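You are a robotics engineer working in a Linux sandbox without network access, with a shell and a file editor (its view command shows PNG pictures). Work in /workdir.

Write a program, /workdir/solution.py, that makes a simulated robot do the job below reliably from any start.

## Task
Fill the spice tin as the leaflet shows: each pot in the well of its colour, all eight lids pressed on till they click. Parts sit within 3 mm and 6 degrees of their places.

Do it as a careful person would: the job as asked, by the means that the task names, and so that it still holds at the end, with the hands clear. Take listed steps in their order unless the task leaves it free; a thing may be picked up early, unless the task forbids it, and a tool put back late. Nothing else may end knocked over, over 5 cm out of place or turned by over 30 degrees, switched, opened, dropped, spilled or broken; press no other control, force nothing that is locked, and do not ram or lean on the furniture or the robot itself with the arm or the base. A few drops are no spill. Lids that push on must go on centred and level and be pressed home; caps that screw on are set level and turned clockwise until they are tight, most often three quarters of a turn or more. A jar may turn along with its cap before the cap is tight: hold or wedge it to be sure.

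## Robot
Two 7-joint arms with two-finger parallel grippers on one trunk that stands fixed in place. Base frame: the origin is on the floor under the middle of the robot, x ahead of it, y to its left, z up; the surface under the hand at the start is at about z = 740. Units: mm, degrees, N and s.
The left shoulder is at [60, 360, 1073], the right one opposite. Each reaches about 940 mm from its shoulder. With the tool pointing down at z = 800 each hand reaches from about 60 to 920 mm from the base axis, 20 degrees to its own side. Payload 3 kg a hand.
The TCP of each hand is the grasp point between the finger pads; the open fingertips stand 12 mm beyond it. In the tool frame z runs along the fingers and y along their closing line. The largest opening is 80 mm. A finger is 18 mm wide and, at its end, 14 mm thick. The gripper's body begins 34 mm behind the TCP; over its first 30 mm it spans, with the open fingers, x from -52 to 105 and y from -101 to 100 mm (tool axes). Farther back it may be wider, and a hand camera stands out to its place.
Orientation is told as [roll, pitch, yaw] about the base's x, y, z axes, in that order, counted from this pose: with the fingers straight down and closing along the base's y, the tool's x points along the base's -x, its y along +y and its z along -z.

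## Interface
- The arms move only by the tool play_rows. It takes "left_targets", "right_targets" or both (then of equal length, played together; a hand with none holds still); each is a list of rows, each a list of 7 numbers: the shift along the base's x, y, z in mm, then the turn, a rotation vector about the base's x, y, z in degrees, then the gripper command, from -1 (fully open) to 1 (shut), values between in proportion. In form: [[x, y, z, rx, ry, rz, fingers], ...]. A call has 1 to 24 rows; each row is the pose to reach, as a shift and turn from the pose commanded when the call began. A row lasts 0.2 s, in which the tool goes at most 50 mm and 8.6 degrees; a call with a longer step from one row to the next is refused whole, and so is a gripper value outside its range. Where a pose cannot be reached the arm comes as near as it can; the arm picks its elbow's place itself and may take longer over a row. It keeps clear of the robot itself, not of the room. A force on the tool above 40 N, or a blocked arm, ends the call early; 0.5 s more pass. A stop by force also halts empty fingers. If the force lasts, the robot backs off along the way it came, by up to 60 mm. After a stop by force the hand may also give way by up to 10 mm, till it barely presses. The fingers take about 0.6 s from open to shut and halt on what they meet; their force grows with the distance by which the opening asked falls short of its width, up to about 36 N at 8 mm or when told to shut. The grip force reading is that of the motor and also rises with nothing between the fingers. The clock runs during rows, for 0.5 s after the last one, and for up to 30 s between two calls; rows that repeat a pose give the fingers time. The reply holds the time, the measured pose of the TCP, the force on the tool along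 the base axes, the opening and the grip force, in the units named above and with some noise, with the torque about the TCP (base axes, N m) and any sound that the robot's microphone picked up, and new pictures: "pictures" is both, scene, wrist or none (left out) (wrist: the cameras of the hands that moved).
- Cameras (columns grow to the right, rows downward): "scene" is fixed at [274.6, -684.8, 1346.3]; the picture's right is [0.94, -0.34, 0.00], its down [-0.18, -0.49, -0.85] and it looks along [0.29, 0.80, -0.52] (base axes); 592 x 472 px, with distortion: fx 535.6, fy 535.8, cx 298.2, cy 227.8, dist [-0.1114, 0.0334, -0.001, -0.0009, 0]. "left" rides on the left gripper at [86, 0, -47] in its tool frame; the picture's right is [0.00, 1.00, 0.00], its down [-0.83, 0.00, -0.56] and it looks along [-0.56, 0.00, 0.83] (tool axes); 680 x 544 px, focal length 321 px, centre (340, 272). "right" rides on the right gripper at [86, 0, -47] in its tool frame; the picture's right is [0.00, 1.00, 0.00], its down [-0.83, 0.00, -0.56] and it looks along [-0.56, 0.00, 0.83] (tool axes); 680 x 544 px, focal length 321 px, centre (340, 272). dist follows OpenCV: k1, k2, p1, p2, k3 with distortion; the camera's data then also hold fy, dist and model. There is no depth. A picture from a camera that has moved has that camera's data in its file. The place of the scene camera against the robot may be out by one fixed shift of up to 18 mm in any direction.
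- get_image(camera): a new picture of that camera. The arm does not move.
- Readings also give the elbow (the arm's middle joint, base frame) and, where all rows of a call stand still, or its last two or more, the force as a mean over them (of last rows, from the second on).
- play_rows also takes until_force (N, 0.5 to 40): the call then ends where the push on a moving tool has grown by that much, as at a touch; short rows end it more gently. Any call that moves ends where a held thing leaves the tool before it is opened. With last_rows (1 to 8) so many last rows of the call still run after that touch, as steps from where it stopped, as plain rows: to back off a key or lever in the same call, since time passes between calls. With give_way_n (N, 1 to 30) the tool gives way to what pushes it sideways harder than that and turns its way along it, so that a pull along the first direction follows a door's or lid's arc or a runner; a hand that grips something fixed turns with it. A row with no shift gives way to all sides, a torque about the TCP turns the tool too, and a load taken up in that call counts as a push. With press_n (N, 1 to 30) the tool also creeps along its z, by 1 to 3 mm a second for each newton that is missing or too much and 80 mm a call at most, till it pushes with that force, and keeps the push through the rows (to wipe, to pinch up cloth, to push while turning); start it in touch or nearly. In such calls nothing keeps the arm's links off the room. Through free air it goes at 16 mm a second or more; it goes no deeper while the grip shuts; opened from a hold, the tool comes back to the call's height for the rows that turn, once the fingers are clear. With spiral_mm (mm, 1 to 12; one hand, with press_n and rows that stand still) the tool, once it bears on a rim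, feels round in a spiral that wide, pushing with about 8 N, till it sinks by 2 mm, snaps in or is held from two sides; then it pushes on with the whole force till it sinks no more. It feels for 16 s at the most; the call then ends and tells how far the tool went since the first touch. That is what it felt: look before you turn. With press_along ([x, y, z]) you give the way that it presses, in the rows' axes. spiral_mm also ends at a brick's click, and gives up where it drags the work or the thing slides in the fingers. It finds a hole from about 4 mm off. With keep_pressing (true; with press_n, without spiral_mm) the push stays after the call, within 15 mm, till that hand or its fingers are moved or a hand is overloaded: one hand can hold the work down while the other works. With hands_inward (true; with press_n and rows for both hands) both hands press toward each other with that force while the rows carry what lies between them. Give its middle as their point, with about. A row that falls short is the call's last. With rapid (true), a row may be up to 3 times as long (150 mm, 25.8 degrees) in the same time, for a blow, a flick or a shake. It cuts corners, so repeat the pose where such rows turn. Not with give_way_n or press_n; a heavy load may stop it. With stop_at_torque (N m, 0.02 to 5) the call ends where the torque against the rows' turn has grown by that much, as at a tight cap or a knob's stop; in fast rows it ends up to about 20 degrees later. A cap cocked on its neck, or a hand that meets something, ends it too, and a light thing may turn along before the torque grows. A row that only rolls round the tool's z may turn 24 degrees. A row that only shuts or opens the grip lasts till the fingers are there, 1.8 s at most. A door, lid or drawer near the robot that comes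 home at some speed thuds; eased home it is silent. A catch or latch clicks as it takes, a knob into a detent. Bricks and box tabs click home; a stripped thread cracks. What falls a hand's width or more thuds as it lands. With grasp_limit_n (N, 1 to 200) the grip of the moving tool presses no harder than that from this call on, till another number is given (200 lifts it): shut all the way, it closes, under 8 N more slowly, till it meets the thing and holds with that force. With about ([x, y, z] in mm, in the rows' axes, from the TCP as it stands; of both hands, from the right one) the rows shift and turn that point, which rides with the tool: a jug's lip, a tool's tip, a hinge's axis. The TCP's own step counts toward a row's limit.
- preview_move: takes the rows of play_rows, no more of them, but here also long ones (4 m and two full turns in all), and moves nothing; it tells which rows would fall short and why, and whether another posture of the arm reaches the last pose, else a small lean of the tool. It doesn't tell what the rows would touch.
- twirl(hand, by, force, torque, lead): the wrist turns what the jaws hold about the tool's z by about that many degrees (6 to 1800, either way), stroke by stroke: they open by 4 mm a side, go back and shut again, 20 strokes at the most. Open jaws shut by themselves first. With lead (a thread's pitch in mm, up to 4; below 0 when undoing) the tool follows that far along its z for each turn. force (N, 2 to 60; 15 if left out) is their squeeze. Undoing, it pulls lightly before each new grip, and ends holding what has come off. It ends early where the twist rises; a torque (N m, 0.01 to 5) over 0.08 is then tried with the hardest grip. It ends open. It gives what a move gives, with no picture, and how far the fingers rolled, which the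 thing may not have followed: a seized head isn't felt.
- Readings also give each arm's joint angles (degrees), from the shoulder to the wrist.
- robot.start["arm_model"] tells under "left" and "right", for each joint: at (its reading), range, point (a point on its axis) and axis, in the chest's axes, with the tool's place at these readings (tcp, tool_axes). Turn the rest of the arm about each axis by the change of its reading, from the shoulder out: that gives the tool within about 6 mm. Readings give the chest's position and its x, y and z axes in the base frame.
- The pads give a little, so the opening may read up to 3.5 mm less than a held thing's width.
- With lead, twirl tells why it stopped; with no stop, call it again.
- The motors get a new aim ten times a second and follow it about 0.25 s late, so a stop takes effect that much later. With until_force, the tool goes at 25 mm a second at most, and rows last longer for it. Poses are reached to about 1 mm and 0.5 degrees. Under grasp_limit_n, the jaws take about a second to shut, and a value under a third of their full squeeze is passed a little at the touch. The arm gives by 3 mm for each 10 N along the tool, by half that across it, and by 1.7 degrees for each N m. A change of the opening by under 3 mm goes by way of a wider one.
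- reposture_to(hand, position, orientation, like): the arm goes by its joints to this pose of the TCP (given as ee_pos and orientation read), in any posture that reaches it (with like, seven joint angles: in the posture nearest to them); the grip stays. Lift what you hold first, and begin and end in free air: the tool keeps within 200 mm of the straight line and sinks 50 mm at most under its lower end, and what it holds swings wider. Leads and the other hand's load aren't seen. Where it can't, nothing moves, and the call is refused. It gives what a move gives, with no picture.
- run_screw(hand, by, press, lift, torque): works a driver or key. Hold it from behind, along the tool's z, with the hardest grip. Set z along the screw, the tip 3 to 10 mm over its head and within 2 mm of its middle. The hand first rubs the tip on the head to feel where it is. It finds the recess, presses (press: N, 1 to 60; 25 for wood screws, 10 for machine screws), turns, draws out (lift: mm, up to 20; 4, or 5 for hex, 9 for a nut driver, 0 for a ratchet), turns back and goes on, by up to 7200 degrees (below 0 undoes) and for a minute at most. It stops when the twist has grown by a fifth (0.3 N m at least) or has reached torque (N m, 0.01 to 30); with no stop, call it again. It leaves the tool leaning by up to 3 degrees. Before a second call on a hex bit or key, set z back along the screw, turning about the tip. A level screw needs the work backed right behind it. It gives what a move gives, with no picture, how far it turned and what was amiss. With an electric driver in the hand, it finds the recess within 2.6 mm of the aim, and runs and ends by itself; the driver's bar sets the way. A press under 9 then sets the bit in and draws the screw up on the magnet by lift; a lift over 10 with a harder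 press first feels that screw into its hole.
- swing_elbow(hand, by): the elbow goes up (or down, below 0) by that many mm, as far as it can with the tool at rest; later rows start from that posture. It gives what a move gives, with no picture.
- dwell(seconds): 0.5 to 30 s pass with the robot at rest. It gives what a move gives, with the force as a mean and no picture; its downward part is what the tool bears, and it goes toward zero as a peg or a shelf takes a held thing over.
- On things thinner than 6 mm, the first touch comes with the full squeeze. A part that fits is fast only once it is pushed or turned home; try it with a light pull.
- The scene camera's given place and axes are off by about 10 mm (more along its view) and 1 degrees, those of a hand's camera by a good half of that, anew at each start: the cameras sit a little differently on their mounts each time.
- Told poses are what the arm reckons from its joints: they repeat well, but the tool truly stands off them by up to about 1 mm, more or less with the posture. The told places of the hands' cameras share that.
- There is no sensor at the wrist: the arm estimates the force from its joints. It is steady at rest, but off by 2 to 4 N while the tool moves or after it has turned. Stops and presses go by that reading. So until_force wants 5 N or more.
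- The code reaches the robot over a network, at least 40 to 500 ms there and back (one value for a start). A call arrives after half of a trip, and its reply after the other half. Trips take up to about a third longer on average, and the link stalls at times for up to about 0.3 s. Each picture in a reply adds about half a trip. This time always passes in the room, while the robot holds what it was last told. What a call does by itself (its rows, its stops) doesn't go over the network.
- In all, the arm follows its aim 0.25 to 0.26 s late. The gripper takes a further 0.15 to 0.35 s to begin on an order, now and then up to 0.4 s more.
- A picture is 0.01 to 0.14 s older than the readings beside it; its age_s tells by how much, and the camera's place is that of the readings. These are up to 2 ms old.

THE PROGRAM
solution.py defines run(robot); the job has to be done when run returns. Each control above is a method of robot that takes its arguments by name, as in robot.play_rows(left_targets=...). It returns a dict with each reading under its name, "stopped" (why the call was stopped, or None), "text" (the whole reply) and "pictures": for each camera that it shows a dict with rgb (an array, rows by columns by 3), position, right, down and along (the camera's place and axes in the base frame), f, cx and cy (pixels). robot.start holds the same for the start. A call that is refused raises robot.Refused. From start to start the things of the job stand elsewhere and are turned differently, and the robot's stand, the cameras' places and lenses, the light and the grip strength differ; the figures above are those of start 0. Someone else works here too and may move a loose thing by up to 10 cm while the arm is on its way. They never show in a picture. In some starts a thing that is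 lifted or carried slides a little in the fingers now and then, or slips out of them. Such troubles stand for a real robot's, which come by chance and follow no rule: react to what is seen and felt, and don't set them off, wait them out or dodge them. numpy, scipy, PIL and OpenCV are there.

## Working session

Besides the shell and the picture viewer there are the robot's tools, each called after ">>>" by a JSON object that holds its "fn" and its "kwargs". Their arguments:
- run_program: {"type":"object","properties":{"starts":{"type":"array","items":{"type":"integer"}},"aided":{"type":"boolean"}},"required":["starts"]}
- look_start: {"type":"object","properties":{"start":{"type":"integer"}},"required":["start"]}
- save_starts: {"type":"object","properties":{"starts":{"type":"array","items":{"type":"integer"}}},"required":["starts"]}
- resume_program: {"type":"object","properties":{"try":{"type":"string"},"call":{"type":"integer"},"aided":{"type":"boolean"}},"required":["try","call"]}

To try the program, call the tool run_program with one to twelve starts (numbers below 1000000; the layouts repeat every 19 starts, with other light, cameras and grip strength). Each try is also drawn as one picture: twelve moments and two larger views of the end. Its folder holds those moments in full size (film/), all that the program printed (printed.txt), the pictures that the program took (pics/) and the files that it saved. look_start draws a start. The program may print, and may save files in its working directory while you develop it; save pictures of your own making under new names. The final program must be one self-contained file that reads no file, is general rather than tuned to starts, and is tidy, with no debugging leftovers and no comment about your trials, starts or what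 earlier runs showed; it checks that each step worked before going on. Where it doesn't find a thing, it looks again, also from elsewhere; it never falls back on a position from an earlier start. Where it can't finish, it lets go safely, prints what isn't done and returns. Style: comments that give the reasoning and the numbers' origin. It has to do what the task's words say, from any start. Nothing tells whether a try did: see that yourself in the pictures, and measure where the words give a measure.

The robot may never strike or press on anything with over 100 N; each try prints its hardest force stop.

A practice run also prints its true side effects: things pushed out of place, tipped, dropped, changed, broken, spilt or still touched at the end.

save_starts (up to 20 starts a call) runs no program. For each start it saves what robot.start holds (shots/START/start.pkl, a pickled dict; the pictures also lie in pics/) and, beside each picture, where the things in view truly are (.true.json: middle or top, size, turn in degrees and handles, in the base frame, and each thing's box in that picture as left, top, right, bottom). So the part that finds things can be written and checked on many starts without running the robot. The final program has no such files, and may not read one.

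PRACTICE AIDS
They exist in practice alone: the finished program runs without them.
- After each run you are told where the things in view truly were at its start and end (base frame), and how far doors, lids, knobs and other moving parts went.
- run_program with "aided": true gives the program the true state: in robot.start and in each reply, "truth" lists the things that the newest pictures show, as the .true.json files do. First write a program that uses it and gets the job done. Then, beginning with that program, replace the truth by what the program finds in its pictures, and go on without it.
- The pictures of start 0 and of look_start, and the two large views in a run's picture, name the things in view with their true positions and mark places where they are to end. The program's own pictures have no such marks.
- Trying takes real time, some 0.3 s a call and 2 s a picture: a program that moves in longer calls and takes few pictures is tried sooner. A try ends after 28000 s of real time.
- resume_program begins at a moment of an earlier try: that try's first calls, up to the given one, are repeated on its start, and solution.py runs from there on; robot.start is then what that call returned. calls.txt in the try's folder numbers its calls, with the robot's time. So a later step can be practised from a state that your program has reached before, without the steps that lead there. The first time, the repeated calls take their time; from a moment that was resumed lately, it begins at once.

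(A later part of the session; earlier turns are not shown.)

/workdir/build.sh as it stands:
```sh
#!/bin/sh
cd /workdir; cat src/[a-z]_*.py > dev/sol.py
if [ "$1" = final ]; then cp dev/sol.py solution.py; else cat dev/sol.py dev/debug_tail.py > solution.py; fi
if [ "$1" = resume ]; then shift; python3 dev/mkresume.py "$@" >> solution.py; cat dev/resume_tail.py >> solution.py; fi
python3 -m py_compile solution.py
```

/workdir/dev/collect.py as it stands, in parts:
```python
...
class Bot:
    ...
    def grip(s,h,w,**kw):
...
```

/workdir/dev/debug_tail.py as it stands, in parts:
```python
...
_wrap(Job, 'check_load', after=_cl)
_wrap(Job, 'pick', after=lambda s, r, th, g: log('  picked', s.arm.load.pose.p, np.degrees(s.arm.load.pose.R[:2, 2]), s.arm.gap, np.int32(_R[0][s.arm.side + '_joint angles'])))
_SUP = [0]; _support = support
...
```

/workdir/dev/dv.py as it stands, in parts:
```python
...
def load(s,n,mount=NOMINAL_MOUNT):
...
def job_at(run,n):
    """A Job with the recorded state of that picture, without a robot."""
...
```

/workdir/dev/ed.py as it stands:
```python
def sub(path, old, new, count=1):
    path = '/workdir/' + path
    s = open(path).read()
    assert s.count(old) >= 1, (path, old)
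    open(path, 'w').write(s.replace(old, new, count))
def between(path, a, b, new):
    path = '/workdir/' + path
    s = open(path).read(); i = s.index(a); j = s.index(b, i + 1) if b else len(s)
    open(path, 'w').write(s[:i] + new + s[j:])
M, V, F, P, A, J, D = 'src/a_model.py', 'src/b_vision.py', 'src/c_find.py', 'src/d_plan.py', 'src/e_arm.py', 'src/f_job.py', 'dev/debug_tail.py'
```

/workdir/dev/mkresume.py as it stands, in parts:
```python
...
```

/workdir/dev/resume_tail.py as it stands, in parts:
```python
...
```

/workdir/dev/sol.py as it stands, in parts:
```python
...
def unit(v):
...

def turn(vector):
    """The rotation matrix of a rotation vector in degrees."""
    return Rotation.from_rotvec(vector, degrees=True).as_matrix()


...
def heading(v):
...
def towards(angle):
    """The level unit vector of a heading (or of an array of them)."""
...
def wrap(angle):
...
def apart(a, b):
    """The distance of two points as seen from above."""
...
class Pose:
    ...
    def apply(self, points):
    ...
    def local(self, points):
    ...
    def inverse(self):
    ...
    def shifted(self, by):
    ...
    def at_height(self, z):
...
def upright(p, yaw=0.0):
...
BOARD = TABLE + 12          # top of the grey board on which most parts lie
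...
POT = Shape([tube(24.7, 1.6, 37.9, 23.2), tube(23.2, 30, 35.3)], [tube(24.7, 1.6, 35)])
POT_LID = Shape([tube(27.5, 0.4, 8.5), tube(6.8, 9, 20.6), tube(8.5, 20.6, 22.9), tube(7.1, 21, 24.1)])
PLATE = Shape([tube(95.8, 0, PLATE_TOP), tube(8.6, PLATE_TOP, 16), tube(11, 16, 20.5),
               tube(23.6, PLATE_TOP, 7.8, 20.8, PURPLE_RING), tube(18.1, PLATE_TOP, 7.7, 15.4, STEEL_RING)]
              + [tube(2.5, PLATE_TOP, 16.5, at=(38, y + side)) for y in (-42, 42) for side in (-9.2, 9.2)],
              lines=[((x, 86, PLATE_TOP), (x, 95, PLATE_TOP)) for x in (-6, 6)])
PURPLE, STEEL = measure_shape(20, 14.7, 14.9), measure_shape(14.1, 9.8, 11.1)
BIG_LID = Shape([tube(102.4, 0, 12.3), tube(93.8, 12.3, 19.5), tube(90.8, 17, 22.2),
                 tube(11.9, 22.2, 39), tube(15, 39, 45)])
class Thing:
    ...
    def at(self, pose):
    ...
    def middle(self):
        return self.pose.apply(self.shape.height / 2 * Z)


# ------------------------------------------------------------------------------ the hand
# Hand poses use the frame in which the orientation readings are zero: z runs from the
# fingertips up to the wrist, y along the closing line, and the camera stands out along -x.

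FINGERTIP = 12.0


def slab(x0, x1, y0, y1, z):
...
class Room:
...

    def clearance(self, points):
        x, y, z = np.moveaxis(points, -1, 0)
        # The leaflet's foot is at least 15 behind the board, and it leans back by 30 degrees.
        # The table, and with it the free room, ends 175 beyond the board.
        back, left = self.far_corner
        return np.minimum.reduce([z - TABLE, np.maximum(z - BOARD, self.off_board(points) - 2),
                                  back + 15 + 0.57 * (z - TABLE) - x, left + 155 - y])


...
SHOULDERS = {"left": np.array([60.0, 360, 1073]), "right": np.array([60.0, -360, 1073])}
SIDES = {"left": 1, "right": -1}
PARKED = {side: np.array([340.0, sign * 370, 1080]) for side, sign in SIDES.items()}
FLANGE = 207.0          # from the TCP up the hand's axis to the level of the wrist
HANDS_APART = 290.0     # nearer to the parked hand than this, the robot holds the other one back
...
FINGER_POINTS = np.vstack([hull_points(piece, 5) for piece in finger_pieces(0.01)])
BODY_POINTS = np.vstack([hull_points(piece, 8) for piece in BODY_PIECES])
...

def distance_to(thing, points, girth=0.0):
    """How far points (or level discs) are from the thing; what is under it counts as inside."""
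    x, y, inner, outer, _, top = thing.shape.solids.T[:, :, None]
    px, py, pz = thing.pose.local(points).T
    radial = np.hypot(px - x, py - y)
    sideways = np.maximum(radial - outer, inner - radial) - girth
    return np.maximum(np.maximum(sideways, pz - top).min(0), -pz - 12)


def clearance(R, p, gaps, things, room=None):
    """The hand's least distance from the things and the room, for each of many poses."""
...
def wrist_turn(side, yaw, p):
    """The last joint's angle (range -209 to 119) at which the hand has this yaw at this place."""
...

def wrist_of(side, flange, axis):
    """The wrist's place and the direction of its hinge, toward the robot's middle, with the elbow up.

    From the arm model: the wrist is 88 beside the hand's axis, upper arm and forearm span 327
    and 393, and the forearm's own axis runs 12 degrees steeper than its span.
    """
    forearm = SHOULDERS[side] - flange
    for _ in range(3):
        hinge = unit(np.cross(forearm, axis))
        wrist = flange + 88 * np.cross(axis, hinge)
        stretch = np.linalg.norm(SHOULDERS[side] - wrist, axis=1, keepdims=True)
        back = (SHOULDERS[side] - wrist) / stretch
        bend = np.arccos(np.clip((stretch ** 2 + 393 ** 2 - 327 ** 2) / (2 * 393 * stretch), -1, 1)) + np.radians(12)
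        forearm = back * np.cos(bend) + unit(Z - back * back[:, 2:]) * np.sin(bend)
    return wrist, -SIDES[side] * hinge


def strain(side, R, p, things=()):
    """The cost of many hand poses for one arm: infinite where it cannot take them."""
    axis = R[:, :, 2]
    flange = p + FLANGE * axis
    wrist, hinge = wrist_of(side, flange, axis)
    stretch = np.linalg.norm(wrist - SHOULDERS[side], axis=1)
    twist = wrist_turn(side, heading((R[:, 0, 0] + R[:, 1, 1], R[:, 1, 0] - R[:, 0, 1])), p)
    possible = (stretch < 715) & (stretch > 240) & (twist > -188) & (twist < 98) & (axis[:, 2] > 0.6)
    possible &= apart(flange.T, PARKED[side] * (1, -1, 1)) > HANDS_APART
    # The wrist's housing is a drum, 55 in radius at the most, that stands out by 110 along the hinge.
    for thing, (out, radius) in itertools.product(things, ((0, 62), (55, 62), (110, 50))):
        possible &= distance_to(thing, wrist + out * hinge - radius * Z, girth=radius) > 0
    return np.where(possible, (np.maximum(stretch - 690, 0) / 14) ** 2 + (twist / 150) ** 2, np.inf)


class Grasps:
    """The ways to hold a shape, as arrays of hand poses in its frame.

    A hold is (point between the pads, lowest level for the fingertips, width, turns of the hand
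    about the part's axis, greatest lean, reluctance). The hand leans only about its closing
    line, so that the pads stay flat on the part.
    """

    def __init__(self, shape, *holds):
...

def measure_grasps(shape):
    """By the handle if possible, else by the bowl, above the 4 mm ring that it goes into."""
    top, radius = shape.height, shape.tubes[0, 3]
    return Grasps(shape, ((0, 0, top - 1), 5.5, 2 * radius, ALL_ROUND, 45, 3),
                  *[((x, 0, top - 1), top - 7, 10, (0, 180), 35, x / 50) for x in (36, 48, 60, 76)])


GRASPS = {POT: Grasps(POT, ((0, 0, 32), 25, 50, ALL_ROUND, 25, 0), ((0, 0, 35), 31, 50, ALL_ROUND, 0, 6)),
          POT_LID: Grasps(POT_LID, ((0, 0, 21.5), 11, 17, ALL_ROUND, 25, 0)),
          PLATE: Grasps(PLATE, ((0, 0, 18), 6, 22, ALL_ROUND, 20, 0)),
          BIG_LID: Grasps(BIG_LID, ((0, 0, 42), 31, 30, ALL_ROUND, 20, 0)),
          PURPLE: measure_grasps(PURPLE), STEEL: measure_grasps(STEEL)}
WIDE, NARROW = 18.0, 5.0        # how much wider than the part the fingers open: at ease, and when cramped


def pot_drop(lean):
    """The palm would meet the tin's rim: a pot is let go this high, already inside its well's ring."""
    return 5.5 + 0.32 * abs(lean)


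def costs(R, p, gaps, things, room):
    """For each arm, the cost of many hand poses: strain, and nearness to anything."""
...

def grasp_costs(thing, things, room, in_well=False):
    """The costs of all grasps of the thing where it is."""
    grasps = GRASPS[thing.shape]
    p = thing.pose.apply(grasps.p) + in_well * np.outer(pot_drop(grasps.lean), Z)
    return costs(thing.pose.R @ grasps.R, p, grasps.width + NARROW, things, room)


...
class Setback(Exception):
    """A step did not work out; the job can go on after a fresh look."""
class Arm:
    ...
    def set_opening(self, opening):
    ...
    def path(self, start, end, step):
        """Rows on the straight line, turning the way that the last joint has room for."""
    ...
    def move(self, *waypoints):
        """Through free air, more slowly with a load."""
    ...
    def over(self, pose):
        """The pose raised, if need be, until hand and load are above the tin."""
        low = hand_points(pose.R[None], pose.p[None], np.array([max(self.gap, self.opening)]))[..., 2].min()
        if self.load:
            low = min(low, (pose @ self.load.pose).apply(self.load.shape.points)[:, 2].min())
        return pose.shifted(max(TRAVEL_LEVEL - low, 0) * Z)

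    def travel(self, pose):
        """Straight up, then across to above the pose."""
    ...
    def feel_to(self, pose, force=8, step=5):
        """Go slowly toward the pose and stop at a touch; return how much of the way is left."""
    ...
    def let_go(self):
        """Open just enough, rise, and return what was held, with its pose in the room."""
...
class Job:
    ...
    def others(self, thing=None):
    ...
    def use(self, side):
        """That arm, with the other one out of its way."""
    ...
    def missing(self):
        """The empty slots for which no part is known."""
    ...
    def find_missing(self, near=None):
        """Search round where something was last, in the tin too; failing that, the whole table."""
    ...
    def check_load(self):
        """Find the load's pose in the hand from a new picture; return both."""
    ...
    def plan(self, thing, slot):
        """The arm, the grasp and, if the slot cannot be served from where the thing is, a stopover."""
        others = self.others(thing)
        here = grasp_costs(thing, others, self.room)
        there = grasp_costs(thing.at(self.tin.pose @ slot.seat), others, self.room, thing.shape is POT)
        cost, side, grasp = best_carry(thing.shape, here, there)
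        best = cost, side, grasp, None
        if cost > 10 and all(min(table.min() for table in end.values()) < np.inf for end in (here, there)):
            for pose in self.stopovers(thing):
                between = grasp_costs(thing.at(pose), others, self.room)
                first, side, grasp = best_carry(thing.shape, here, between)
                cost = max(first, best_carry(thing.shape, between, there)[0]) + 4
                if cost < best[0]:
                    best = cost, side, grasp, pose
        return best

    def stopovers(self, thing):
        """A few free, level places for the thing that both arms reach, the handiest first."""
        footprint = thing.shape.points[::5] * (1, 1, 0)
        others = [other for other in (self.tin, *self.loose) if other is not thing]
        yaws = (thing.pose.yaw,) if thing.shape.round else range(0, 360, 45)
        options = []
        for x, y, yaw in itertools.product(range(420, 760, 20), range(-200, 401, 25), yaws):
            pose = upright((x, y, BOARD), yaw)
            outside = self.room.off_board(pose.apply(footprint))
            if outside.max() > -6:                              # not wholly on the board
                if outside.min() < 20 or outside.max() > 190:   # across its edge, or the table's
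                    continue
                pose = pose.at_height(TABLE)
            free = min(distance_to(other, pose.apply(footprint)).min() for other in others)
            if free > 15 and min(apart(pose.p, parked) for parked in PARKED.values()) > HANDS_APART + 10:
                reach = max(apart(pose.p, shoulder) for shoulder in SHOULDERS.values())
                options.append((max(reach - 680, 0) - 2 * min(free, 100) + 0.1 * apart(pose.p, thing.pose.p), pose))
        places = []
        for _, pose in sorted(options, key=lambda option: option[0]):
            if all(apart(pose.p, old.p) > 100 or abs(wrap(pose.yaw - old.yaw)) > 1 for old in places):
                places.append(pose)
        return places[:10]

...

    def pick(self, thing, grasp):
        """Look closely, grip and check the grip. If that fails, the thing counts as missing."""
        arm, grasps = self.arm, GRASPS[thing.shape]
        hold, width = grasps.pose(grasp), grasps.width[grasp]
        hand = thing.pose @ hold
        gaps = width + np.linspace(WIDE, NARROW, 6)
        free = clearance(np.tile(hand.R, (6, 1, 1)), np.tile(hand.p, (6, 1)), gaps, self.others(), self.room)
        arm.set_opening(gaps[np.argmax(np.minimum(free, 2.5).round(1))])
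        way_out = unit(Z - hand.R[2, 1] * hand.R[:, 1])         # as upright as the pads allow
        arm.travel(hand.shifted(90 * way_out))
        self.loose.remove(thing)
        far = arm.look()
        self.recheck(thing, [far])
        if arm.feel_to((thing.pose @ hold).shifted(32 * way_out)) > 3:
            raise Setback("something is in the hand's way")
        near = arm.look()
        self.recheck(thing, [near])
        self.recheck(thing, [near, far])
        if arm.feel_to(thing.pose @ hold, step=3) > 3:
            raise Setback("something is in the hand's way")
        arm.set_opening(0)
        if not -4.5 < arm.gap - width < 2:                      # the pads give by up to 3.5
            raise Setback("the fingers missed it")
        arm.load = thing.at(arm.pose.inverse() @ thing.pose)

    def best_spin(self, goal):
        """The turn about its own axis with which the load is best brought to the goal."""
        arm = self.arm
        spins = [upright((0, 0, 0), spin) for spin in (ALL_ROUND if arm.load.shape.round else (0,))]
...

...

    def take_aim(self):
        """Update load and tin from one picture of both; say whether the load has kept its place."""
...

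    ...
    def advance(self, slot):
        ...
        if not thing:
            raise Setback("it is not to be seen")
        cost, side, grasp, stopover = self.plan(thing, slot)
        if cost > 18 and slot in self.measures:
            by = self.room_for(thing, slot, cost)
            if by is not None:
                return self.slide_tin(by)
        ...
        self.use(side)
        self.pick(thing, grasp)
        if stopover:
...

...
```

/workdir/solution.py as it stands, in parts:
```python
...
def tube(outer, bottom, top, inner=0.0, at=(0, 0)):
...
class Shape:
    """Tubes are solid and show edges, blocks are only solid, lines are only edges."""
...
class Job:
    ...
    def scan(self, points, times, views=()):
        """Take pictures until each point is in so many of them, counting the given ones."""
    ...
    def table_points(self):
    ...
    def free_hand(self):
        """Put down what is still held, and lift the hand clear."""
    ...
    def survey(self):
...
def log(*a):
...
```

View /tmp/a.png

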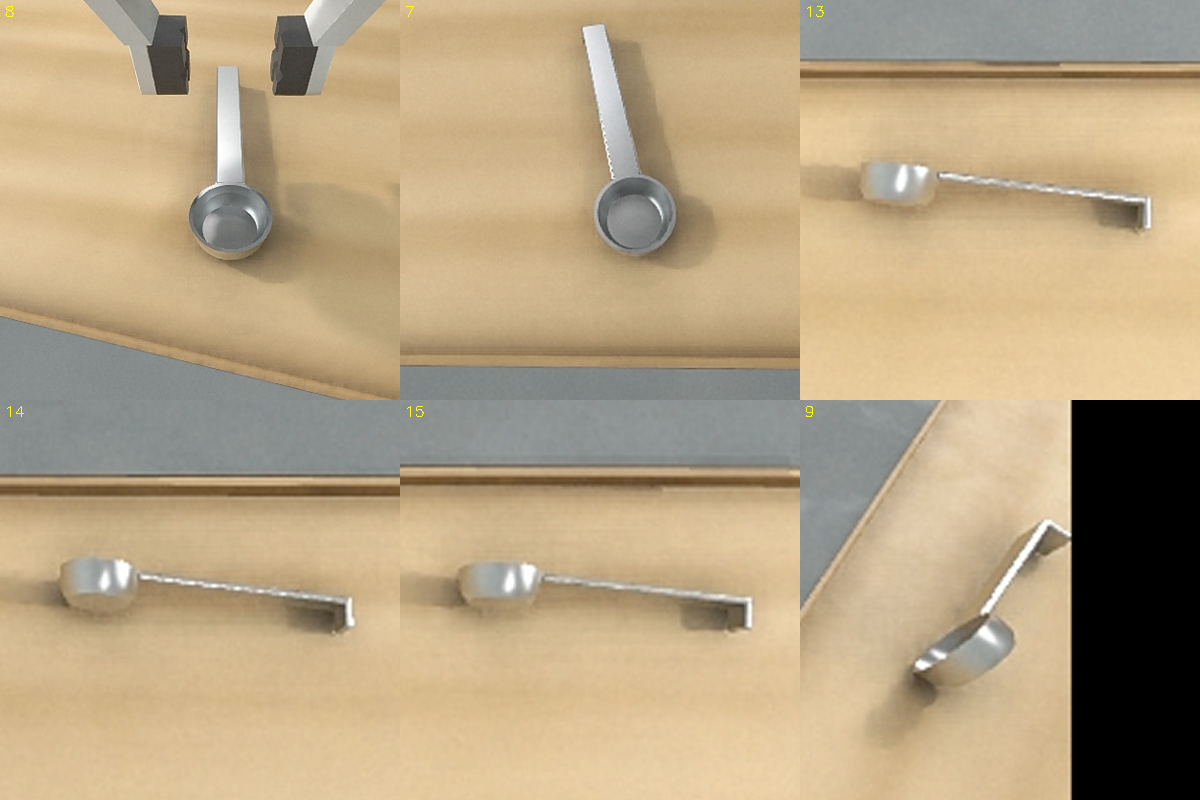

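```bash
cd /workdir && for r in runs/01[1-8]*; do grep -E "PLAN|slipped" $r/log.txt | grep -B1 -A1 slipped | grep -v "^--" | cut -c1-100 | sed "s|^|$(basename $r) |"; done; ls -d runs/01[1-8]* | wc -l
```

```text
015_start43 [150] PLAN mustard pot [446.7  95.8 740. ] y-0.0 t0.0 cost 3.5 left lean -5 w 50.0 
015_start43 [169] !! SETBACK in play it slipped out of the fingers
015_start43 [206] PLAN mustard pot [444.2  91.3 740. ] y-0.0 t0.0 cost 3.5 left lean -5 w 50.0 
015_start48 [336] PLAN chilli pot [548.2 -36.  740. ] y-0.0 t0.0 cost 3.9 left lean -5 w 50.0 
015_start48 [358] !! SETBACK in play it slipped out of the fingers
015_start48 [370] PLAN chilli pot [784.7 170.2 754.6] y-90.3 t19.7 cost inf left lean -25 w 50.0 
015_start49 [854] PLAN big lid [ 818.5 -181.8  752. ] y0.0 t0.0 cost 8.3 right lean 0 w 30.0 via [ 700. -175.  7
015_start49 [887] !! SETBACK in play it slipped out of the fingers
015_start49 [927] PLAN big lid [ 700.3 -174.6  752. ] y0.0 t0.0 cost 4.3 left lean -15 w 30.0 
015_start51 [585] PLAN inner plate [705.7 485.8 752. ] y31.4 t0.0 cost 2.5 left lean 0 w 22.0 
015_start51 [609] !! SETBACK in play it slipped out of the fingers
015_start51 [635] PLAN inner plate [699.9 489.5 752. ] y34.4 t0.0 cost 2.5 left lean 0 w 22.0 
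017_start48 [197] PLAN turmeric pot [526.9 416.2 740. ] y-0.0 t0.0 cost 4.9 left lean -5 w 50.0 
017_start48 [216] !! SETBACK in play it slipped out of the fingers
017_start48 [243] PLAN turmeric pot [528.4 417.1 740. ] y0.0 t0.0 cost 4.9 left lean -5 w 50.0 
017_start48 [1153] PLAN big lid [700. -75. 752.] y-0.0 t0.0 cost 1.3 left lean 0 w 30.0 
017_start48 [1189] !! SETBACK in play it slipped out of the fingers
017_start48 [1231] PLAN big lid [714.9  -9.1 752. ] y-0.0 t0.0 cost 1.3 left lean 0 w 30.0 
017_start52 [285] PLAN curry leaf pot [ 543.8 -294.6  740. ] y-0.0 t0.0 cost 8.0 right lean 0 w 50.0 via [620. -
017_start52 [313] !! SETBACK in play it slipped out of the fingers
017_start52 [345] PLAN curry leaf pot [ 562.3 -238.   752. ] y0.0 t0.0 cost 5.0 left lean 10 w 50.0 
018_start48 [1121] PLAN steel measure [540. -25. 740.] y180.0 t0.0 cost 5.8 left lean 0 w 10.0 
018_start48 [1146] !! SETBACK in play it slipped out of the fingers
018_start48 [1184] PLAN steel measure [ 588.1 -190.9  733.5] y101.6 t41.0 cost inf left lean -45 w 28.2 
23
```

```bash
cd /workdir && cp -r src /tmp/src_before_righting && cat > /tmp/e.py <<'EOF'
import sys; sys.path.insert(0,'dev')
from ed import *
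sub(M, '''        return self.pose.apply(self.shape.height / 2 * Z)
''', '''        return self.pose.apply(self.shape.height / 2 * Z)

    @property
    def points(self):
        return self.pose.apply(self.shape.points)

    @property
    def fallen(self):
        return self.pose.tilt > 50
''')
between(P, 'def distance_to(', 'def clearance', '''def distance_to(thing, points, girth=0.0):
    """How far points (or level discs) are from the thing; what is under a standing one counts as inside."""
    x, y, inner, outer, bottom, top = thing.shape.solids.T[:, :, None]
    px, py, pz = thing.pose.local(points).T
    radial = np.hypot(px - x, py - y)
    sideways = np.maximum(radial - outer, inner - radial) - girth
    return np.maximum(np.maximum(sideways, pz - top), (bottom if thing.fallen else -12) - pz).min(0)


''')
between(P, 'def wrist_of(', 'def measure_grasps', '''def wrist_of(side, flange, axis):
    """The wrist's place, its hinge (pointing left) and the forearm's direction, with the elbow up.

    From the arm model: the wrist is 88 beside the hand's axis, upper arm and forearm span 327
    and 393, and the forearm's own axis runs 12 degrees steeper than its span.
    """
    forearm = SHOULDERS[side] - flange
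    left = np.cross(forearm, Z)
    for _ in range(3):
        hinge = unit(np.cross(forearm, axis))
        hinge *= np.sign(dot(hinge, left))[:, None]
        wrist = flange + 88 * np.cross(axis, hinge)
        stretch = np.linalg.norm(SHOULDERS[side] - wrist, axis=1, keepdims=True)
        back = (SHOULDERS[side] - wrist) / stretch
        bend = np.arccos(np.clip((stretch ** 2 + 393 ** 2 - 327 ** 2) / (2 * 393 * stretch), -1, 1)) + np.radians(12)
        forearm = back * np.cos(bend) + unit(Z - back * back[:, 2:]) * np.sin(bend)
    return wrist, hinge, forearm


def strain(side, R, p, things=()):
    """The cost of many hand poses for one arm: infinite where it cannot take them."""
    axis = R[:, :, 2]
    flange = p + FLANGE * axis
    wrist, hinge, forearm = wrist_of(side, flange, axis)
    stretch = np.linalg.norm(wrist - SHOULDERS[side], axis=1)
    bend = heading((dot(forearm, axis), dot(np.cross(forearm, axis), hinge)))       # its range ends at -33
    possible = (stretch < 715) & (stretch > 240) & (bend > -25) & (axis[:, 2] > 0.2)
    possible &= apart(flange.T, PARKED[side] * (1, -1, 1)) > HANDS_APART
    # The last joint's angle: as paths reckon it, from the hand's yaw, and as it is.
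    twist = wrist_turn(side, heading((R[:, 0, 0] + R[:, 1, 1], R[:, 1, 0] - R[:, 0, 1])), p)
    possible &= abs(twist + 45) < 170
    twist += wrap(SIDES[side] * heading((dot(hinge, R[:, :, 1]), dot(hinge, R[:, :, 0]))) - twist)
    possible &= abs(twist + 45) < 146
    # The wrist's housing is a drum, 55 in radius at the most, that stands out by 110 toward the robot's middle.
    for out, radius in ((0, 62), (55, 62), (110, 50)):
        underside = wrist - SIDES[side] * out * hinge - radius * Z
        possible &= underside[:, 2] > BOARD + 20
        for thing in things:
            possible &= distance_to(thing, underside, girth=radius * (not thing.fallen)) > 0
    return np.where(possible, (np.maximum(stretch - 690, 0) / 14) ** 2 + (twist / 150) ** 2, np.inf)


class Grasps:
    """Ways to hold a part, as arrays: the hand's pose in its frame, width, the hand's lean, cost."""

    def __init__(self, rows):
        self.R, self.p, self.width, self.lean, self.cost = (np.array(column, float) for column in zip(*rows))

    def clear_of(self, thing):
        """Those in which nothing but the pads comes near the thing."""
        fits = clearance(thing.pose.R @ self.R, thing.pose.apply(self.p), self.width + 4, [thing]) > 1.2
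        return Grasps(itertools.compress(zip(self.R, self.p, self.width, self.lean, self.cost), fits))

    def pose(self, i):
        return Pose(self.p[i], self.R[i])


def standing_grasps(shape, *holds):
    """The ways to hold a part that stands.

    A hold is (point between the pads, lowest level for the fingertips, width, turns of the hand
    about the part's axis, greatest lean, reluctance). The hand leans only about its closing
    line, so that the pads stay flat on the part.
    """
    rows = []
    for point, lowest, width, spins, most, reluctance in holds:
        for lean, spin in itertools.product(range(-most, most + 1, 5), spins):
            R, a = turn(spin * Z) @ turn(lean * Y), np.radians(abs(lean))
            p = point + R[:, 2] * (FINGERTIP + (lowest - point[2] + 9 * np.sin(a)) / np.cos(a))
            blind = (min(lean + 10, 0) / 8) ** 2                # leaning back, the camera sees parts edge-on
            rows.append((R, p, width, lean, reluctance + abs(lean) / 9 + (lean / 20) ** 2 + blind))
    return Grasps(rows).clear_of(Thing("", shape, Pose()))


ALL_ROUND = range(0, 360, 4)


''')
s=open(P).read()
i=s.index('def measure_grasps'); j=s.index('WIDE, NARROW')
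s=s[:i]+'''def measure_grasps(shape):
    """By the handle if possible, else by the bowl, above the 4 mm ring that it goes into."""
    top, radius = shape.height, shape.tubes[0, 3]
    return standing_grasps(shape, ((0, 0, top - 1), 5.5, 2 * radius, ALL_ROUND, 45, 3),
                           *[((x, 0, top - 1), top - 7, 10, (0, 180), 35, x / 50) for x in (36, 48, 60, 76)])


GRASPS = {POT: standing_grasps(POT, ((0, 0, 32), 25, 50, ALL_ROUND, 25, 0), ((0, 0, 35), 31, 50, ALL_ROUND, 0, 6)),
          POT_LID: standing_grasps(POT_LID, ((0, 0, 21.5), 11, 17, ALL_ROUND, 25, 0)),
          PLATE: standing_grasps(PLATE, ((0, 0, 18), 6, 22, ALL_ROUND, 20, 0)),
          BIG_LID: standing_grasps(BIG_LID, ((0, 0, 42), 31, 30, ALL_ROUND, 20, 0)),
          PURPLE: measure_grasps(PURPLE), STEEL: measure_grasps(STEEL)}
'''+s[j:]
open(P,'w').write(s)
sub(M, 'def turn(vector):', '''def dot(a, b):
    return (a * b).sum(-1)


def turn(vector):''')
sub(P, '''def pot_drop(lean):''', '''# The round body of each part that can fall over: diameter, height, and the level to grip across.
BODIES = {POT: (50, 38, 22), POT_LID: (55, 8.5, 4.5), PURPLE: (40, 15, 9), STEEL: (28, 11, 6)}
RELEASES = np.array([turn(lean * Y) for lean in range(-50, 76, 5)])


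def release_costs(shape, R, p):
    """For many grasps and each of the RELEASES: how far from standing the part is, and the TCP's height."""
    up = RELEASES[:, 2] @ np.swapaxes(R, 1, 2)                  # in the part's frame
    heights = up @ shape.points[::3].T - up @ p[:, :, None]
    level = np.maximum(-heights.min(2), 3 - (np.r_[FINGER_POINTS, BODY_POINTS] @ RELEASES[:, 2].T).min(0))
    tilt = np.degrees(np.arccos(up[..., 2].clip(-1, 1)))
    return (tilt / 20) ** 2 + (level + heights.mean(2)) / 4, level


def fallen_grasps(thing):
    """Ways to hold a fallen part, across its body or by its two faces; cheap ones let it be stood up."""
    diameter, height, level = BODIES[thing.shape]
    vertical, rows = thing.pose.R[2], []
    for closing in (*towards(heading(vertical) + np.arange(0, 360, 10)), Z, -Z):
        if abs(closing @ vertical) < 0.4:                       # steeper, the palm would meet the table
            up = unit(vertical - (closing @ vertical) * closing)
            point, width = (height / 2 * Z + (diameter / 2 - 10) * up, height) if closing[2] else (level * Z, diameter)
            for lean, rise in itertools.product(range(-50, 51, 5), (3, 6, 9)):
                R = np.c_[np.cross(closing, up), closing, up] @ turn(lean * Y)
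                rows.append((R, point + rise * up, width, lean, rise / 3 + abs(lean) / 30))
    grasps = Grasps(rows).clear_of(thing)
    grasps.cost += release_costs(thing.shape, grasps.R, grasps.p)[0].min(1)
    return grasps


def pot_drop(lean):''')
between(P, 'def grasp_costs(', '    p = thing.pose.apply(grasps.p)', '''def grasp_costs(thing, things, room, in_well=False, grasps=None):
    """The costs of all grasps of the thing where it is."""
    grasps = grasps or GRASPS[thing.shape]
''')
sub(J, '''    def pick(self, thing, grasp):
        """Look closely, grip and check the grip. If that fails, the thing counts as missing."""
        arm, grasps = self.arm, GRASPS[thing.shape]
        hold, width = grasps.pose(grasp), grasps.width[grasp]''', '''    def pick(self, thing, grasps, grasp):
        """Look closely, grip and check the grip. If that fails, the thing counts as missing."""
        arm, hold, width = self.arm, grasps.pose(grasp), grasps.width[grasp]''')
sub(J, 'self.pick(thing, grasp)', 'self.pick(thing, GRASPS[thing.shape], grasp)')
between(J, '    def best_spin(', '    def take_aim', '''    def best_spin(self, goal, attitude=Pose()):
        """The turn about the goal's axis with which the load is best brought there, or None."""
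        arm = self.arm
        spins = [upright((0, 0, 0), spin) @ attitude for spin in (ALL_ROUND if arm.load.shape.round else (0,))]
        poses = [goal @ spin @ arm.load.pose.inverse() for spin in spins]
        R, p = np.array([pose.R for pose in poses]), np.array([pose.p for pose in poses])
        cost = costs(R, p, np.full(len(p), arm.gap + NARROW), self.others(), self.room)[arm.side]
        return spins[cost.argmin()] if cost.min() < np.inf else None

    def lower_to(self, pose):
        """Bring the load down to this pose, or till it touches."""
        hand = pose @ self.arm.load.pose.inverse()
        self.arm.travel(hand)
        if self.arm.feel_to(hand.shifted(10 * Z)) < 3:
            self.arm.feel_to(hand.shifted(-1 * Z), force=6, step=1.5)

    def set_down(self, places):
        """Stand the load on the first of the places that suits the way it is held."""
        arm = self.arm
        for place in places:
            spin = self.best_spin(place)
            if spin:
                arm.travel(place @ spin @ arm.load.pose.inverse())
                self.check_load()
                self.lower_to(place @ spin)
                self.loose.append(arm.let_go().at(place))
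                return
        self.topple(places)

    def topple(self, places):
        """Let the load go as nearly upright and as low as the hand allows, so that it tips onto its foot."""
        arm, hold = self.arm, self.arm.load.pose.inverse()
        (cost,), (level,) = release_costs(arm.load.shape, hold.R[None], hold.p[None])
        for i, place in itertools.product(np.argsort(cost), places):
            pose = Pose(level[i] * Z, RELEASES[i]) @ arm.load.pose
            spin = self.best_spin(place, upright(pose.p * (1, 1, 0), pose.yaw).inverse() @ pose)
            if spin:
                break
        else:
            raise Setback("there is no place to put it down")
        self.lower_to(place @ spin)
        thing, arm.load = arm.load.at(place @ spin), None
        arm.set_opening(arm.gap + WIDE)
        if abs(hold.R[2, 1]) > 0.9 and not thing.shape.round:
            # A measure on its side can only be held by its faces: a fingertip tips it over instead.
            arm.move(arm.pose.at_height(thing.points[:, 2].max() + FINGERTIP - 6))
            arm.feel_to(arm.pose.shifted(-(WIDE / 2 + BODIES[thing.shape][0]) * unit(thing.pose.R[:, 2] * (1, 1, 0))))
        arm.move(arm.pose.shifted(80 * arm.pose.R[:, 2]))       # what leans on the hand slides off it
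        arm.move(arm.over(arm.pose))
        self.find_missing(place.p)

    def stand_up(self, thing):
        """Take a fallen thing to a free place and turn it as far toward upright as one grasp allows."""
        grasps = fallen_grasps(thing)
        tables = grasp_costs(thing, self.others(thing), self.room, grasps=grasps)
        cost, side, grasp = min((np.min(table + grasps.cost), side, np.argmin(table + grasps.cost))
                                for side, table in tables.items())
        if cost == np.inf:
            self.loose.remove(thing)
            raise Setback("the hand cannot get at it")
        self.use(side)
        self.pick(thing, grasps, grasp)
        self.topple(self.stopovers(thing))

''')
sub(J, 'return places[:10]', 'return places[:30]')
sub(J, 'for pose in self.stopovers(thing):', 'for pose in self.stopovers(thing)[:10]:')
sub(J, '''        cost, side, grasp, stopover = self.plan(thing, slot)
        if cost > 18''', '''        cost, side, grasp, stopover = self.plan(thing, slot)
        if cost == np.inf and thing.fallen and not thing.shape.large:
            return self.stand_up(thing)
        if cost > 18''')
sub(A, "(pose @ self.load.pose).apply(self.load.shape.points)[:, 2].min()", "pose.apply(self.load.points)[:, 2].min()")
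sub(D, "lambda s, r, th, g:", "lambda s, r, th, G, g:")
EOF
python3 /tmp/e.py && ./build.sh && cat > /tmp/t.py <<'EOF'
import sys,time; sys.path.insert(0,'/workdir/dev')
from dv import *
j=job_at('017_start48',134)
def rest(shape,R,at):
    t=Thing('',shape,Pose(at,R)); return t.at(t.pose.shifted((at[2]-t.points[:,2].min())*Z))
for name,shape,R in (('pot side',POT,turn(90*X)),('pot head',POT,turn(180*X)),('lid knob',POT_LID,turn(141*X)),('lid head',POT_LID,turn(180*X)),('steel side',STEEL,turn(6*Y)@turn(84*X)),('steel head',STEEL,turn(180*X)),('purple side',PURPLE,turn(10*Y)@turn(84*X)),('purple head',PURPLE,turn(180*X))):
  for yaw in (0,100,200):
    t0=time.time()
    th=rest(shape,turn(yaw*Z)@R,(520,20,740)); G=fallen_grasps(th); T=grasp_costs(th,j.others(),j.room,grasps=G)
    c,side,i=min((np.min(t+G.cost),s,np.argmin(t+G.cost)) for s,t in T.items())
    rc,lv=release_costs(shape,G.R[i:i+1],G.p[i:i+1]); j.arm=arm=j.arms[side]; arm.load=th.at(G.pose(i).inverse()); arm.readings[side+'_finger_gap']=G.width[i]
    places=j.stopovers(th); n=0
    for k,place in itertools.product(np.argsort(rc[0]),places):
        pose=Pose(lv[0,k]*Z,RELEASES[k])@arm.load.pose; n+=1
        spin=j.best_spin(place,upright(pose.p*(1,1,0),pose.yaw).inverse()@pose)
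        if spin: break
    print(name,yaw,len(G.R),f'cost {c:.1f}',side,'w',G.width[i],'lean',G.lean[i],'closing',G.R[i][:,1],'tcp z %.1f'%(th.pose.apply(G.p[i])[2]-740),'release',-50+5*k,-50+5*rc.argmin(),'tilt %.0f drop %.0f'%(pose.tilt,th.at(pose).points[:,2].min()),n,place.p,'%.0fs'%(time.time()-t0))
EOF
python3 /tmp/t.py
```

```text
pot side 0 756 cost 10.6 right w 50.0 lean -30.0 closing [-1.  0.  0.] tcp z 27.7 release 55 55 tilt 5 drop 0 1 [520.  25. 740.] 0s
pot side 100 756 cost 11.5 left w 50.0 lean -25.0 closing [-1.  0.  0.] tcp z 27.7 release 55 55 tilt 10 drop -0 1 [520.  25. 740.] 0s
pot side 200 756 cost 10.1 left w 50.0 lean -30.0 closing [-1.  0.  0.] tcp z 27.7 release 55 55 tilt 5 drop 0 1 [520.  25. 740.] 0s
pot head 0 2268 cost 29.8 right w 50.0 lean -30.0 closing [-0.64 -0.77  0.  ] tcp z 18.9 release 75 75 tilt 75 drop 16 1 [520.  25. 740.] 1s
pot head 100 2268 cost 29.9 right w 50.0 lean -30.0 closing [ 0.77 -0.64  0.  ] tcp z 18.9 release 75 75 tilt 75 drop 16 1 [520.  25. 740.] 1s
pot head 200 2268 cost 29.9 left w 50.0 lean -30.0 closing [-0.94  0.34  0.  ] tcp z 18.9 release 75 75 tilt 75 drop 16 1 [520.  25. 740.] 1s
lid knob 0 882 cost 18.6 right w 55.0 lean -30.0 closing [-1.  0.  0.] tcp z 23.4 release 60 60 tilt 51 drop 5 1 [520.  25. 740.] 0s
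lid knob 100 882 cost 20.2 left w 55.0 lean -25.0 closing [-1.  0.  0.] tcp z 23.4 release 60 60 tilt 56 drop 3 1 [520.  25. 740.] 0s
lid knob 200 882 cost 18.1 left w 55.0 lean -30.0 closing [-1.  0.  0.] tcp z 23.4 release 60 60 tilt 51 drop 5 1 [520.  25. 740.] 0s
lid head 0 2268 cost 29.1 right w 55.0 lean -30.0 closing [-0.64 -0.77  0.  ] tcp z 22.6 release 75 75 tilt 75 drop 18 1 [520.  25. 740.] 1s
lid head 100 2268 cost 29.1 right w 55.0 lean -30.0 closing [ 0.77 -0.64  0.  ] tcp z 22.6 release 75 75 tilt 75 drop 18 1 [520.  25. 740.] 1s
lid head 200 2268 cost 29.1 left w 55.0 lean -30.0 closing [-0.94  0.34  0.  ] tcp z 22.6 release 75 75 tilt 75 drop 18 1 [520.  25. 740.] 1s
steel side 0 130 cost 25.6 left w 11.0 lean 0.0 closing [ 0.  0. -1.] tcp z 20.4 release 0 0 tilt 90 drop -0 2 [520.  25. 740.] 0s
steel side 100 130 cost 25.7 left w 11.0 lean 0.0 closing [0. 0. 1.] tcp z 20.4 release 0 0 tilt 90 drop -0 1 [520.  25. 740.] 0s
steel side 200 130 cost 25.6 right w 11.0 lean 0.0 closing [0. 0. 1.] tcp z 20.4 release 0 0 tilt 90 drop -0 2 [520.  25. 740.] 1s
steel head 0 1140 cost 48.1 left w 28.0 lean 0.0 closing [ 0.64 -0.77  0.  ] tcp z 14.1 release 75 75 tilt 105 drop -1 3 [520.  25. 740.] 1s
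steel head 100 1140 cost 47.8 left w 28.0 lean -5.0 closing [0.64 0.77 0.  ] tcp z 14.1 release 75 75 tilt 100 drop 28 9 [500. -75. 740.] 1s
steel head 200 1140 cost 47.8 left w 28.0 lean -5.0 closing [-0.64  0.77  0.  ] tcp z 14.1 release 75 75 tilt 100 drop 28 8 [480.  25. 740.] 2s
purple side 0 198 cost 9.9 left w 40.0 lean 40.0 closing [0.94 0.34 0.  ] tcp z 28.2 release -30 -30 tilt 14 drop 3 6 [500.  25. 740.] 1s
purple side 100 198 cost 9.9 right w 40.0 lean 40.0 closing [0.94 0.34 0.  ] tcp z 28.2 release -30 -30 tilt 14 drop 3 1 [520.  25. 740.] 1s
purple side 200 198 cost 11.1 left w 40.0 lean -10.0 closing [-0.87 -0.5   0.  ] tcp z 27.7 release 50 50 tilt 24 drop 0 1 [520.  25. 740.] 1s
purple head 0 1441 cost 41.1 left w 40.0 lean -10.0 closing [ 0.87 -0.5   0.  ] tcp z 14.9 release 75 75 tilt 95 drop -0 3 [520.  25. 740.] 2s
purple head 100 1441 cost 41.0 right w 40.0 lean -10.0 closing [ 0.87 -0.5   0.  ] tcp z 14.9 release 75 75 tilt 95 drop -0 7 [500.   0. 740.] 1s
purple head 200 1441 cost 41.5 left w 40.0 lean -10.0 closing [-0.87 -0.5   0.  ] tcp z 14.9 release 75 75 tilt 95 drop 0 1 [520.  25. 740.] 2s
```

```bash
cd /workdir && cat > /tmp/e.py <<'EOF'
import sys; sys.path.insert(0,'dev')
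from ed import *
sub(P, '''            for lean, rise in itertools.product(range(-50, 51, 5), (3, 6, 9)):
                R = np.c_[np.cross(closing, up), closing, up] @ turn(lean * Y)
                rows.append((R, point + rise * up, width, lean, rise / 3 + abs(lean) / 30))
''', '''            for lean in range(-50, 51, 5):
                R = np.c_[np.cross(closing, up), closing, up] @ turn(lean * Y)
                most = 1 / np.max(abs(up @ R) / (6.5, 1, 10.3))  # the point has to stay on the pads
                rows += [(R, point + rise * up, width, lean, rise / 3 + abs(lean) / 30) for rise in (3, 7, most)]
''')
EOF
python3 /tmp/e.py
cat > dev/sab_collect.py <<'EOF'

# ---- DEV: tumble parts on purpose and photograph them ----
def _work(self):
    self.survey(); rng = np.random.default_rng(int(self.tin.pose.p[0] * 1000))
    things = [t for t in self.loose if t.shape in (PURPLE, STEEL)] + [t for t in self.loose if t.shape is POT_LID][:3] + [t for t in self.loose if t.shape is POT][:3]
    for k, thing in enumerate(things):
        try:
            G = GRASPS[thing.shape]; T = grasp_costs(thing, self.others(thing), self.room)
            c, side, i = min((np.min(t + G.lean * .3), s, np.argmin(t + G.lean * .3)) for s, t in T.items())
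            if c == np.inf: continue
            arm = self.use(side); self.pick(thing, G, i)
            intin = k == len(things) - 1
            places = [self.tin.pose.shifted((rng.uniform(-30, 30), rng.uniform(-30, 30), 80))] if intin else self.stopovers(thing)
            for lean, place in itertools.product((75, 70, 65), places):
                pose = Pose((0, 0, 55 + (0 if thing.shape.round else 60)), turn(lean * Y)) @ arm.load.pose
                spin = self.best_spin(place, upright(pose.p * (1, 1, 0), pose.yaw).inverse() @ pose)
                if spin: break
            self.lower_to(place @ spin); arm.load = None; arm.set_opening(80)
            arm.move(arm.pose.shifted(80 * arm.pose.R[:, 2])); arm.move(arm.over(arm.pose))
            points = self.table_points(); views = self.scan(points[apart(points.T, place.p) < 140], 3)
            log('DATA', (thing.name, [v.n for v in views], place.p.round().tolist()))
            self.loose.append(Thing('ghost', Shape([tube(thing.shape.radius * .6 + 35, 0, 45)]), place))
        except Setback as e: log('!! skip', e); self.free_hand()
Job.work = _work
EOF
./build.sh && cat dev/sab_collect.py >> solution.py
```

```text
(no output)
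```

>>> {"fn": "run_program", "kwargs": {"starts": [57,58,63,65], "aided": true}}

```text
start 57: the program ran to its end; ended at 320 s after 171 calls; force stops 0; side effects: none; picture: runs/019_start57/film.png
truly, at the start (base frame, mm): round spice tin middle [735.0, 180.0, 790.0], turned -90.0 degrees; salt pot middle [591.0, 503.0, 771.0], turned 25.0 degrees; chilli pot middle [477.0, 57.0, 759.0], turned 161.0 degrees; turmeric pot middle [585.0, 259.0, 771.0], turned 87.0 degrees; mustard pot middle [661.0, 331.0, 771.0], turned 130.0 degrees; curry leaf pot middle [559.0, -243.0, 771.0], turned -158.0 degrees; dal pot middle [556.0, 601.0, 771.0], turned -78.0 degrees; cumin pot middle [643.0, 15.0, 771.0], turned -90.0 degrees; small steel measure middle [782.0, 332.0, 757.0], turned 0.0 degrees; purple measure middle [779.0, 28.0, 759.0], turned 0.0 degrees; notched inner plate middle [793.0, 586.0, 762.0], turned 37.0 degrees; pot lid middle [474.0, 356.0, 752.0], turned 172.0 degrees; pot lid middle [494.0, 269.0, 752.0], turned 3.0 degrees; pot lid middle [578.0, 373.0, 764.0], turned 99.0 degrees; pot lid middle [479.0, -34.0, 752.0], turned -112.0 degrees; pot lid middle [588.0, -154.0, 764.0], turned 3.0 degrees
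truly, at the end (base frame, mm): round spice tin middle [739.0, 182.0, 790.0], turned -90.0 degrees; salt pot middle [591.0, 503.0, 771.0], turned 25.0 degrees; chilli pot middle [477.0, 57.0, 759.0], turned 161.0 degrees; turmeric pot middle [585.0, 259.0, 771.0], turned 87.0 degrees; mustard pot middle [661.0, 331.0, 771.0], turned 130.0 degrees; curry leaf pot middle [559.0, -243.0, 771.0], turned -158.0 degrees; dal pot middle [556.0, 601.0, 771.0], turned -78.0 degrees; cumin pot middle [643.0, 15.0, 771.0], turned -90.0 degrees; small steel measure middle [784.0, 334.0, 757.0], turned 34.0 degrees; purple measure middle [551.0, 84.0, 756.0], turned -138.0 degrees; notched inner plate middle [793.0, 586.0, 762.0], turned 37.0 degrees; pot lid middle [623.0, 127.0, 764.0], turned 120.0 degrees; pot lid middle [454.0, -69.0, 754.0], turned -162.0 degrees; pot lid middle [595.0, 423.0, 766.0], turned -117.0 degrees; pot lid middle [478.0, -35.0, 752.0], turned -112.0 degrees; pot lid middle [588.0, -154.0, 764.0], turned 3.0 degrees
Stopped: a move was refused (row 1 steps farther than a row can; nothing moved).
Not done: salt pot, chilli pot, turmeric pot, mustard pot, curry leaf pot, dal pot, cumin pot, salt pot's lid, chilli pot's lid, turmeric pot's lid, mustard pot's lid, curry leaf pot's lid, dal pot's lid, cumin pot's lid, inner plate, purple measure, steel measure, big lid

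start 58: the program ran to its end; ended at 402 s after 245 calls; force stops 0; side effects: none; picture: runs/019_start58/film.png
truly, at the start (base frame, mm): round spice tin middle [685.0, 130.0, 790.0], turned -90.0 degrees; salt pot middle [484.0, 597.0, 759.0], turned -44.0 degrees; chilli pot middle [517.0, -104.0, 771.0], turned -90.0 degrees; turmeric pot middle [537.0, 265.0, 771.0], turned 21.0 degrees; mustard pot middle [431.0, 259.0, 759.0], turned 90.0 degrees; curry leaf pot middle [435.0, -107.0, 759.0], turned -73.0 degrees; dal pot middle [470.0, 461.0, 767.0], turned -147.0 degrees; cumin pot middle [593.0, -35.0, 771.0], turned -90.0 degrees; small steel measure middle [638.0, 299.0, 757.0], turned 179.0 degrees; purple measure middle [729.0, -22.0, 759.0], turned 0.0 degrees; notched inner plate middle [666.0, 437.0, 762.0], turned 95.0 degrees; pot lid middle [460.0, 350.0, 758.0], turned -172.0 degrees; pot lid middle [418.0, 87.0, 752.0], turned -33.0 degrees; pot lid middle [517.0, 130.0, 764.0], turned -90.0 degrees; pot lid middle [508.0, 0.0, 764.0], turned 99.0 degrees; pot lid middle [418.0, -20.0, 752.0], turned 15.0 degrees
truly, at the end (base frame, mm): round spice tin middle [685.0, 130.0, 790.0], turned -90.0 degrees; salt pot middle [700.0, -25.0, 771.0], turned -156.0 degrees; chilli pot middle [516.0, -105.0, 771.0], turned -89.0 degrees; mustard pot middle [431.0, 259.0, 759.0], turned 90.0 degrees; curry leaf pot middle [435.0, -107.0, 759.0], turned -73.0 degrees; dal pot middle [470.0, 461.0, 767.0], turned -147.0 degrees; cumin pot middle [593.0, -35.0, 771.0], turned -90.0 degrees; small steel measure middle [536.0, -72.0, 757.0], turned 151.0 degrees; purple measure middle [531.0, 95.0, 759.0], turned -152.0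 degrees; notched inner plate middle [666.0, 437.0, 762.0], turned 95.0 degrees; pot lid middle [460.0, 350.0, 758.0], turned -172.0 degrees; pot lid middle [620.0, 324.0, 766.0], turned -28.0 degrees; pot lid middle [517.0, 130.0, 764.0], turned -90.0 degrees; pot lid middle [508.0, 0.0, 764.0], turned 99.0 degrees; pot lid middle [319.0, -31.0, 754.0], turned 168.0 degrees; pot lid middle [477.0, -264.0, 762.0], turned 169.0 degrees
in _work
    self.lower_to(place @ spin); arm.load = None; arm.set_opening(80)
                  ~~~~~~^~~~~~
  File "solution.py", line 62, in __matmul__
    return Pose(self.apply(other.p), self.R @ other.R)
                           ^^^^^^^
AttributeError: 'NoneType' object has no attribute 'p'

start 63: the program ran to its end; ended at 391 s after 225 calls; force stops 0; side effects: none; picture: runs/019_start63/film.png
truly, at the start (base frame, mm): round spice tin middle [735.0, 180.0, 790.0], turned -90.0 degrees; salt pot middle [644.0, 330.0, 771.0], turned -53.0 degrees; chilli pot middle [596.0, -104.0, 771.0], turned 20.0 degrees; turmeric pot middle [484.0, 546.0, 759.0], turned 138.0 degrees; mustard pot middle [556.0, 422.0, 771.0], turned 90.0 degrees; curry leaf pot middle [510.0, -128.0, 765.0], turned 166.0 degrees; dal pot middle [571.0, 633.0, 765.0], turned 77.0 degrees; cumin pot middle [484.0, 125.0, 759.0], turned 92.0 degrees; small steel measure middle [771.0, 361.0, 757.0], turned -4.0 degrees; purple measure middle [685.0, 12.0, 759.0], turned -174.0 degrees; notched inner plate middle [751.0, 518.0, 762.0], turned 97.0 degrees; pot lid middle [468.0, 364.0, 752.0], turned -72.0 degrees; pot lid middle [567.0, 258.0, 764.0], turned -90.0 degrees; pot lid middle [482.0, 248.0, 752.0], turned 43.0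 degrees; pot lid middle [820.0, 34.0, 764.0], turned 88.0 degrees; pot lid middle [479.0, 13.0, 752.0], turned -81.0 degrees
truly, at the end (base frame, mm): round spice tin middle [719.0, 171.0, 790.0], turned -84.0 degrees; salt pot middle [644.0, 330.0, 771.0], turned -53.0 degrees; chilli pot middle [359.0, -106.0, 759.0], turned 87.0 degrees; turmeric pot middle [389.0, 82.0, 759.0], turned 113.0 degrees; mustard pot middle [556.0, 422.0, 771.0], turned 90.0 degrees; curry leaf pot middle [510.0, -128.0, 765.0], turned 167.0 degrees; dal pot middle [571.0, 633.0, 765.0], turned 77.0 degrees; cumin pot middle [766.0, 200.0, 786.0], turned 32.0 degrees; small steel measure middle [442.0, -75.0, 745.0], turned -120.0 degrees; purple measure middle [687.0, 7.0, 759.0], turned -167.0 degrees; notched inner plate middle [751.0, 518.0, 762.0], turned 97.0 degrees; pot lid middle [468.0, 364.0, 752.0], turned -72.0 degrees; pot lid middle [447.0, -132.0, 754.0], turned -68.0 degrees; pot lid middle [482.0, 248.0, 752.0], turned 43.0 degrees; pot lid middle [820.0, 34.0, 764.0], turned 88.0 degrees; pot lid middle [479.0, 13.0, 752.0], turned -81.0 degrees
Not done: salt pot, chilli pot, turmeric pot, mustard pot, curry leaf pot, dal pot, cumin pot, salt pot's lid, chilli pot's lid, turmeric pot's lid, mustard pot's lid, curry leaf pot's lid, dal pot's lid, cumin pot's lid, inner plate, purple measure, steel measure, big lid

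start 65: the program ran to its end; ended at 500 s after 277 calls; force stops 0; side effects: none; picture: runs/019_start65/film.png
truly, at the start (base frame, mm): round spice tin middle [722.0, -27.0, 790.0], turned -1.0 degrees; salt pot middle [482.0, 219.0, 759.0], turned 80.0 degrees; chilli pot middle [468.0, -223.0, 759.0], turned -129.0 degrees; turmeric pot middle [604.0, 167.0, 771.0], turned 2.0 degrees; mustard pot middle [572.0, 465.0, 759.0], turned -92.0 degrees; curry leaf pot middle [599.0, -190.0, 771.0], turned -61.0 degrees; dal pot middle [709.0, 147.0, 771.0], turned -98.0 degrees; cumin pot middle [587.0, -505.0, 759.0], turned -12.0 degrees; small steel measure middle [799.0, 194.0, 757.0], turned -48.0 degrees; purple measure middle [758.0, -179.0, 759.0], turned -168.0 degrees; notched inner plate middle [744.0, 408.0, 762.0], turned 150.0 degrees; pot lid middle [478.0, 311.0, 752.0], turned 168.0 degrees; pot lid middle [475.0, -30.0, 752.0], turned -2.0 degrees; pot lid middle [559.0, 48.0, 764.0], turned -172.0 degrees; pot lid middle [562.0, -35.0, 764.0], turned 121.0 degrees; pot lid middle [481.0, -129.0, 752.0], turned 146.0 degrees
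truly, at the end (base frame, mm): round spice tin middle [725.0, -28.0, 790.0], turned 0.0 degrees; salt pot middle [575.0, 26.0, 771.0], turned -153.0 degrees; chilli pot middle [468.0, -223.0, 759.0], turned -129.0 degrees; turmeric pot middle [439.0, 1.0, 769.0], turned 101.0 degrees; mustard pot middle [572.0, 465.0, 759.0], turned -92.0 degrees; curry leaf pot middle [599.0, -190.0, 771.0], turned -61.0 degrees; dal pot middle [661.0, -27.0, 775.0], turned 158.0 degrees; cumin pot middle [587.0, -505.0, 759.0], turned -12.0 degrees; small steel measure middle [763.0, 224.0, 757.0], turned -62.0 degrees; purple measure middle [519.0, 98.0, 754.0], turned 89.0 degrees; notched inner plate middle [744.0, 408.0, 762.0], turned 150.0 degrees; pot lid middle [478.0, 311.0, 752.0], turned 168.0 degrees; pot lid middle [475.0, -30.0, 752.0], turned -2.0 degrees; pot lid middle [426.0, 98.0, 754.0], turned -169.0 degrees; pot lid middle [473.0, 38.0, 752.0], turned 67.0 degrees; pot lid middle [481.0, -129.0, 752.0], turned 146.0 degrees
Not done: salt pot, chilli pot, turmeric pot, mustard pot, curry leaf pot, dal pot, cumin pot, salt pot's lid, chilli pot's lid, turmeric pot's lid, mustard pot's lid, curry leaf pot's lid, dal pot's lid, cumin pot's lid, inner plate, purple measure, steel measure, big lid
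```

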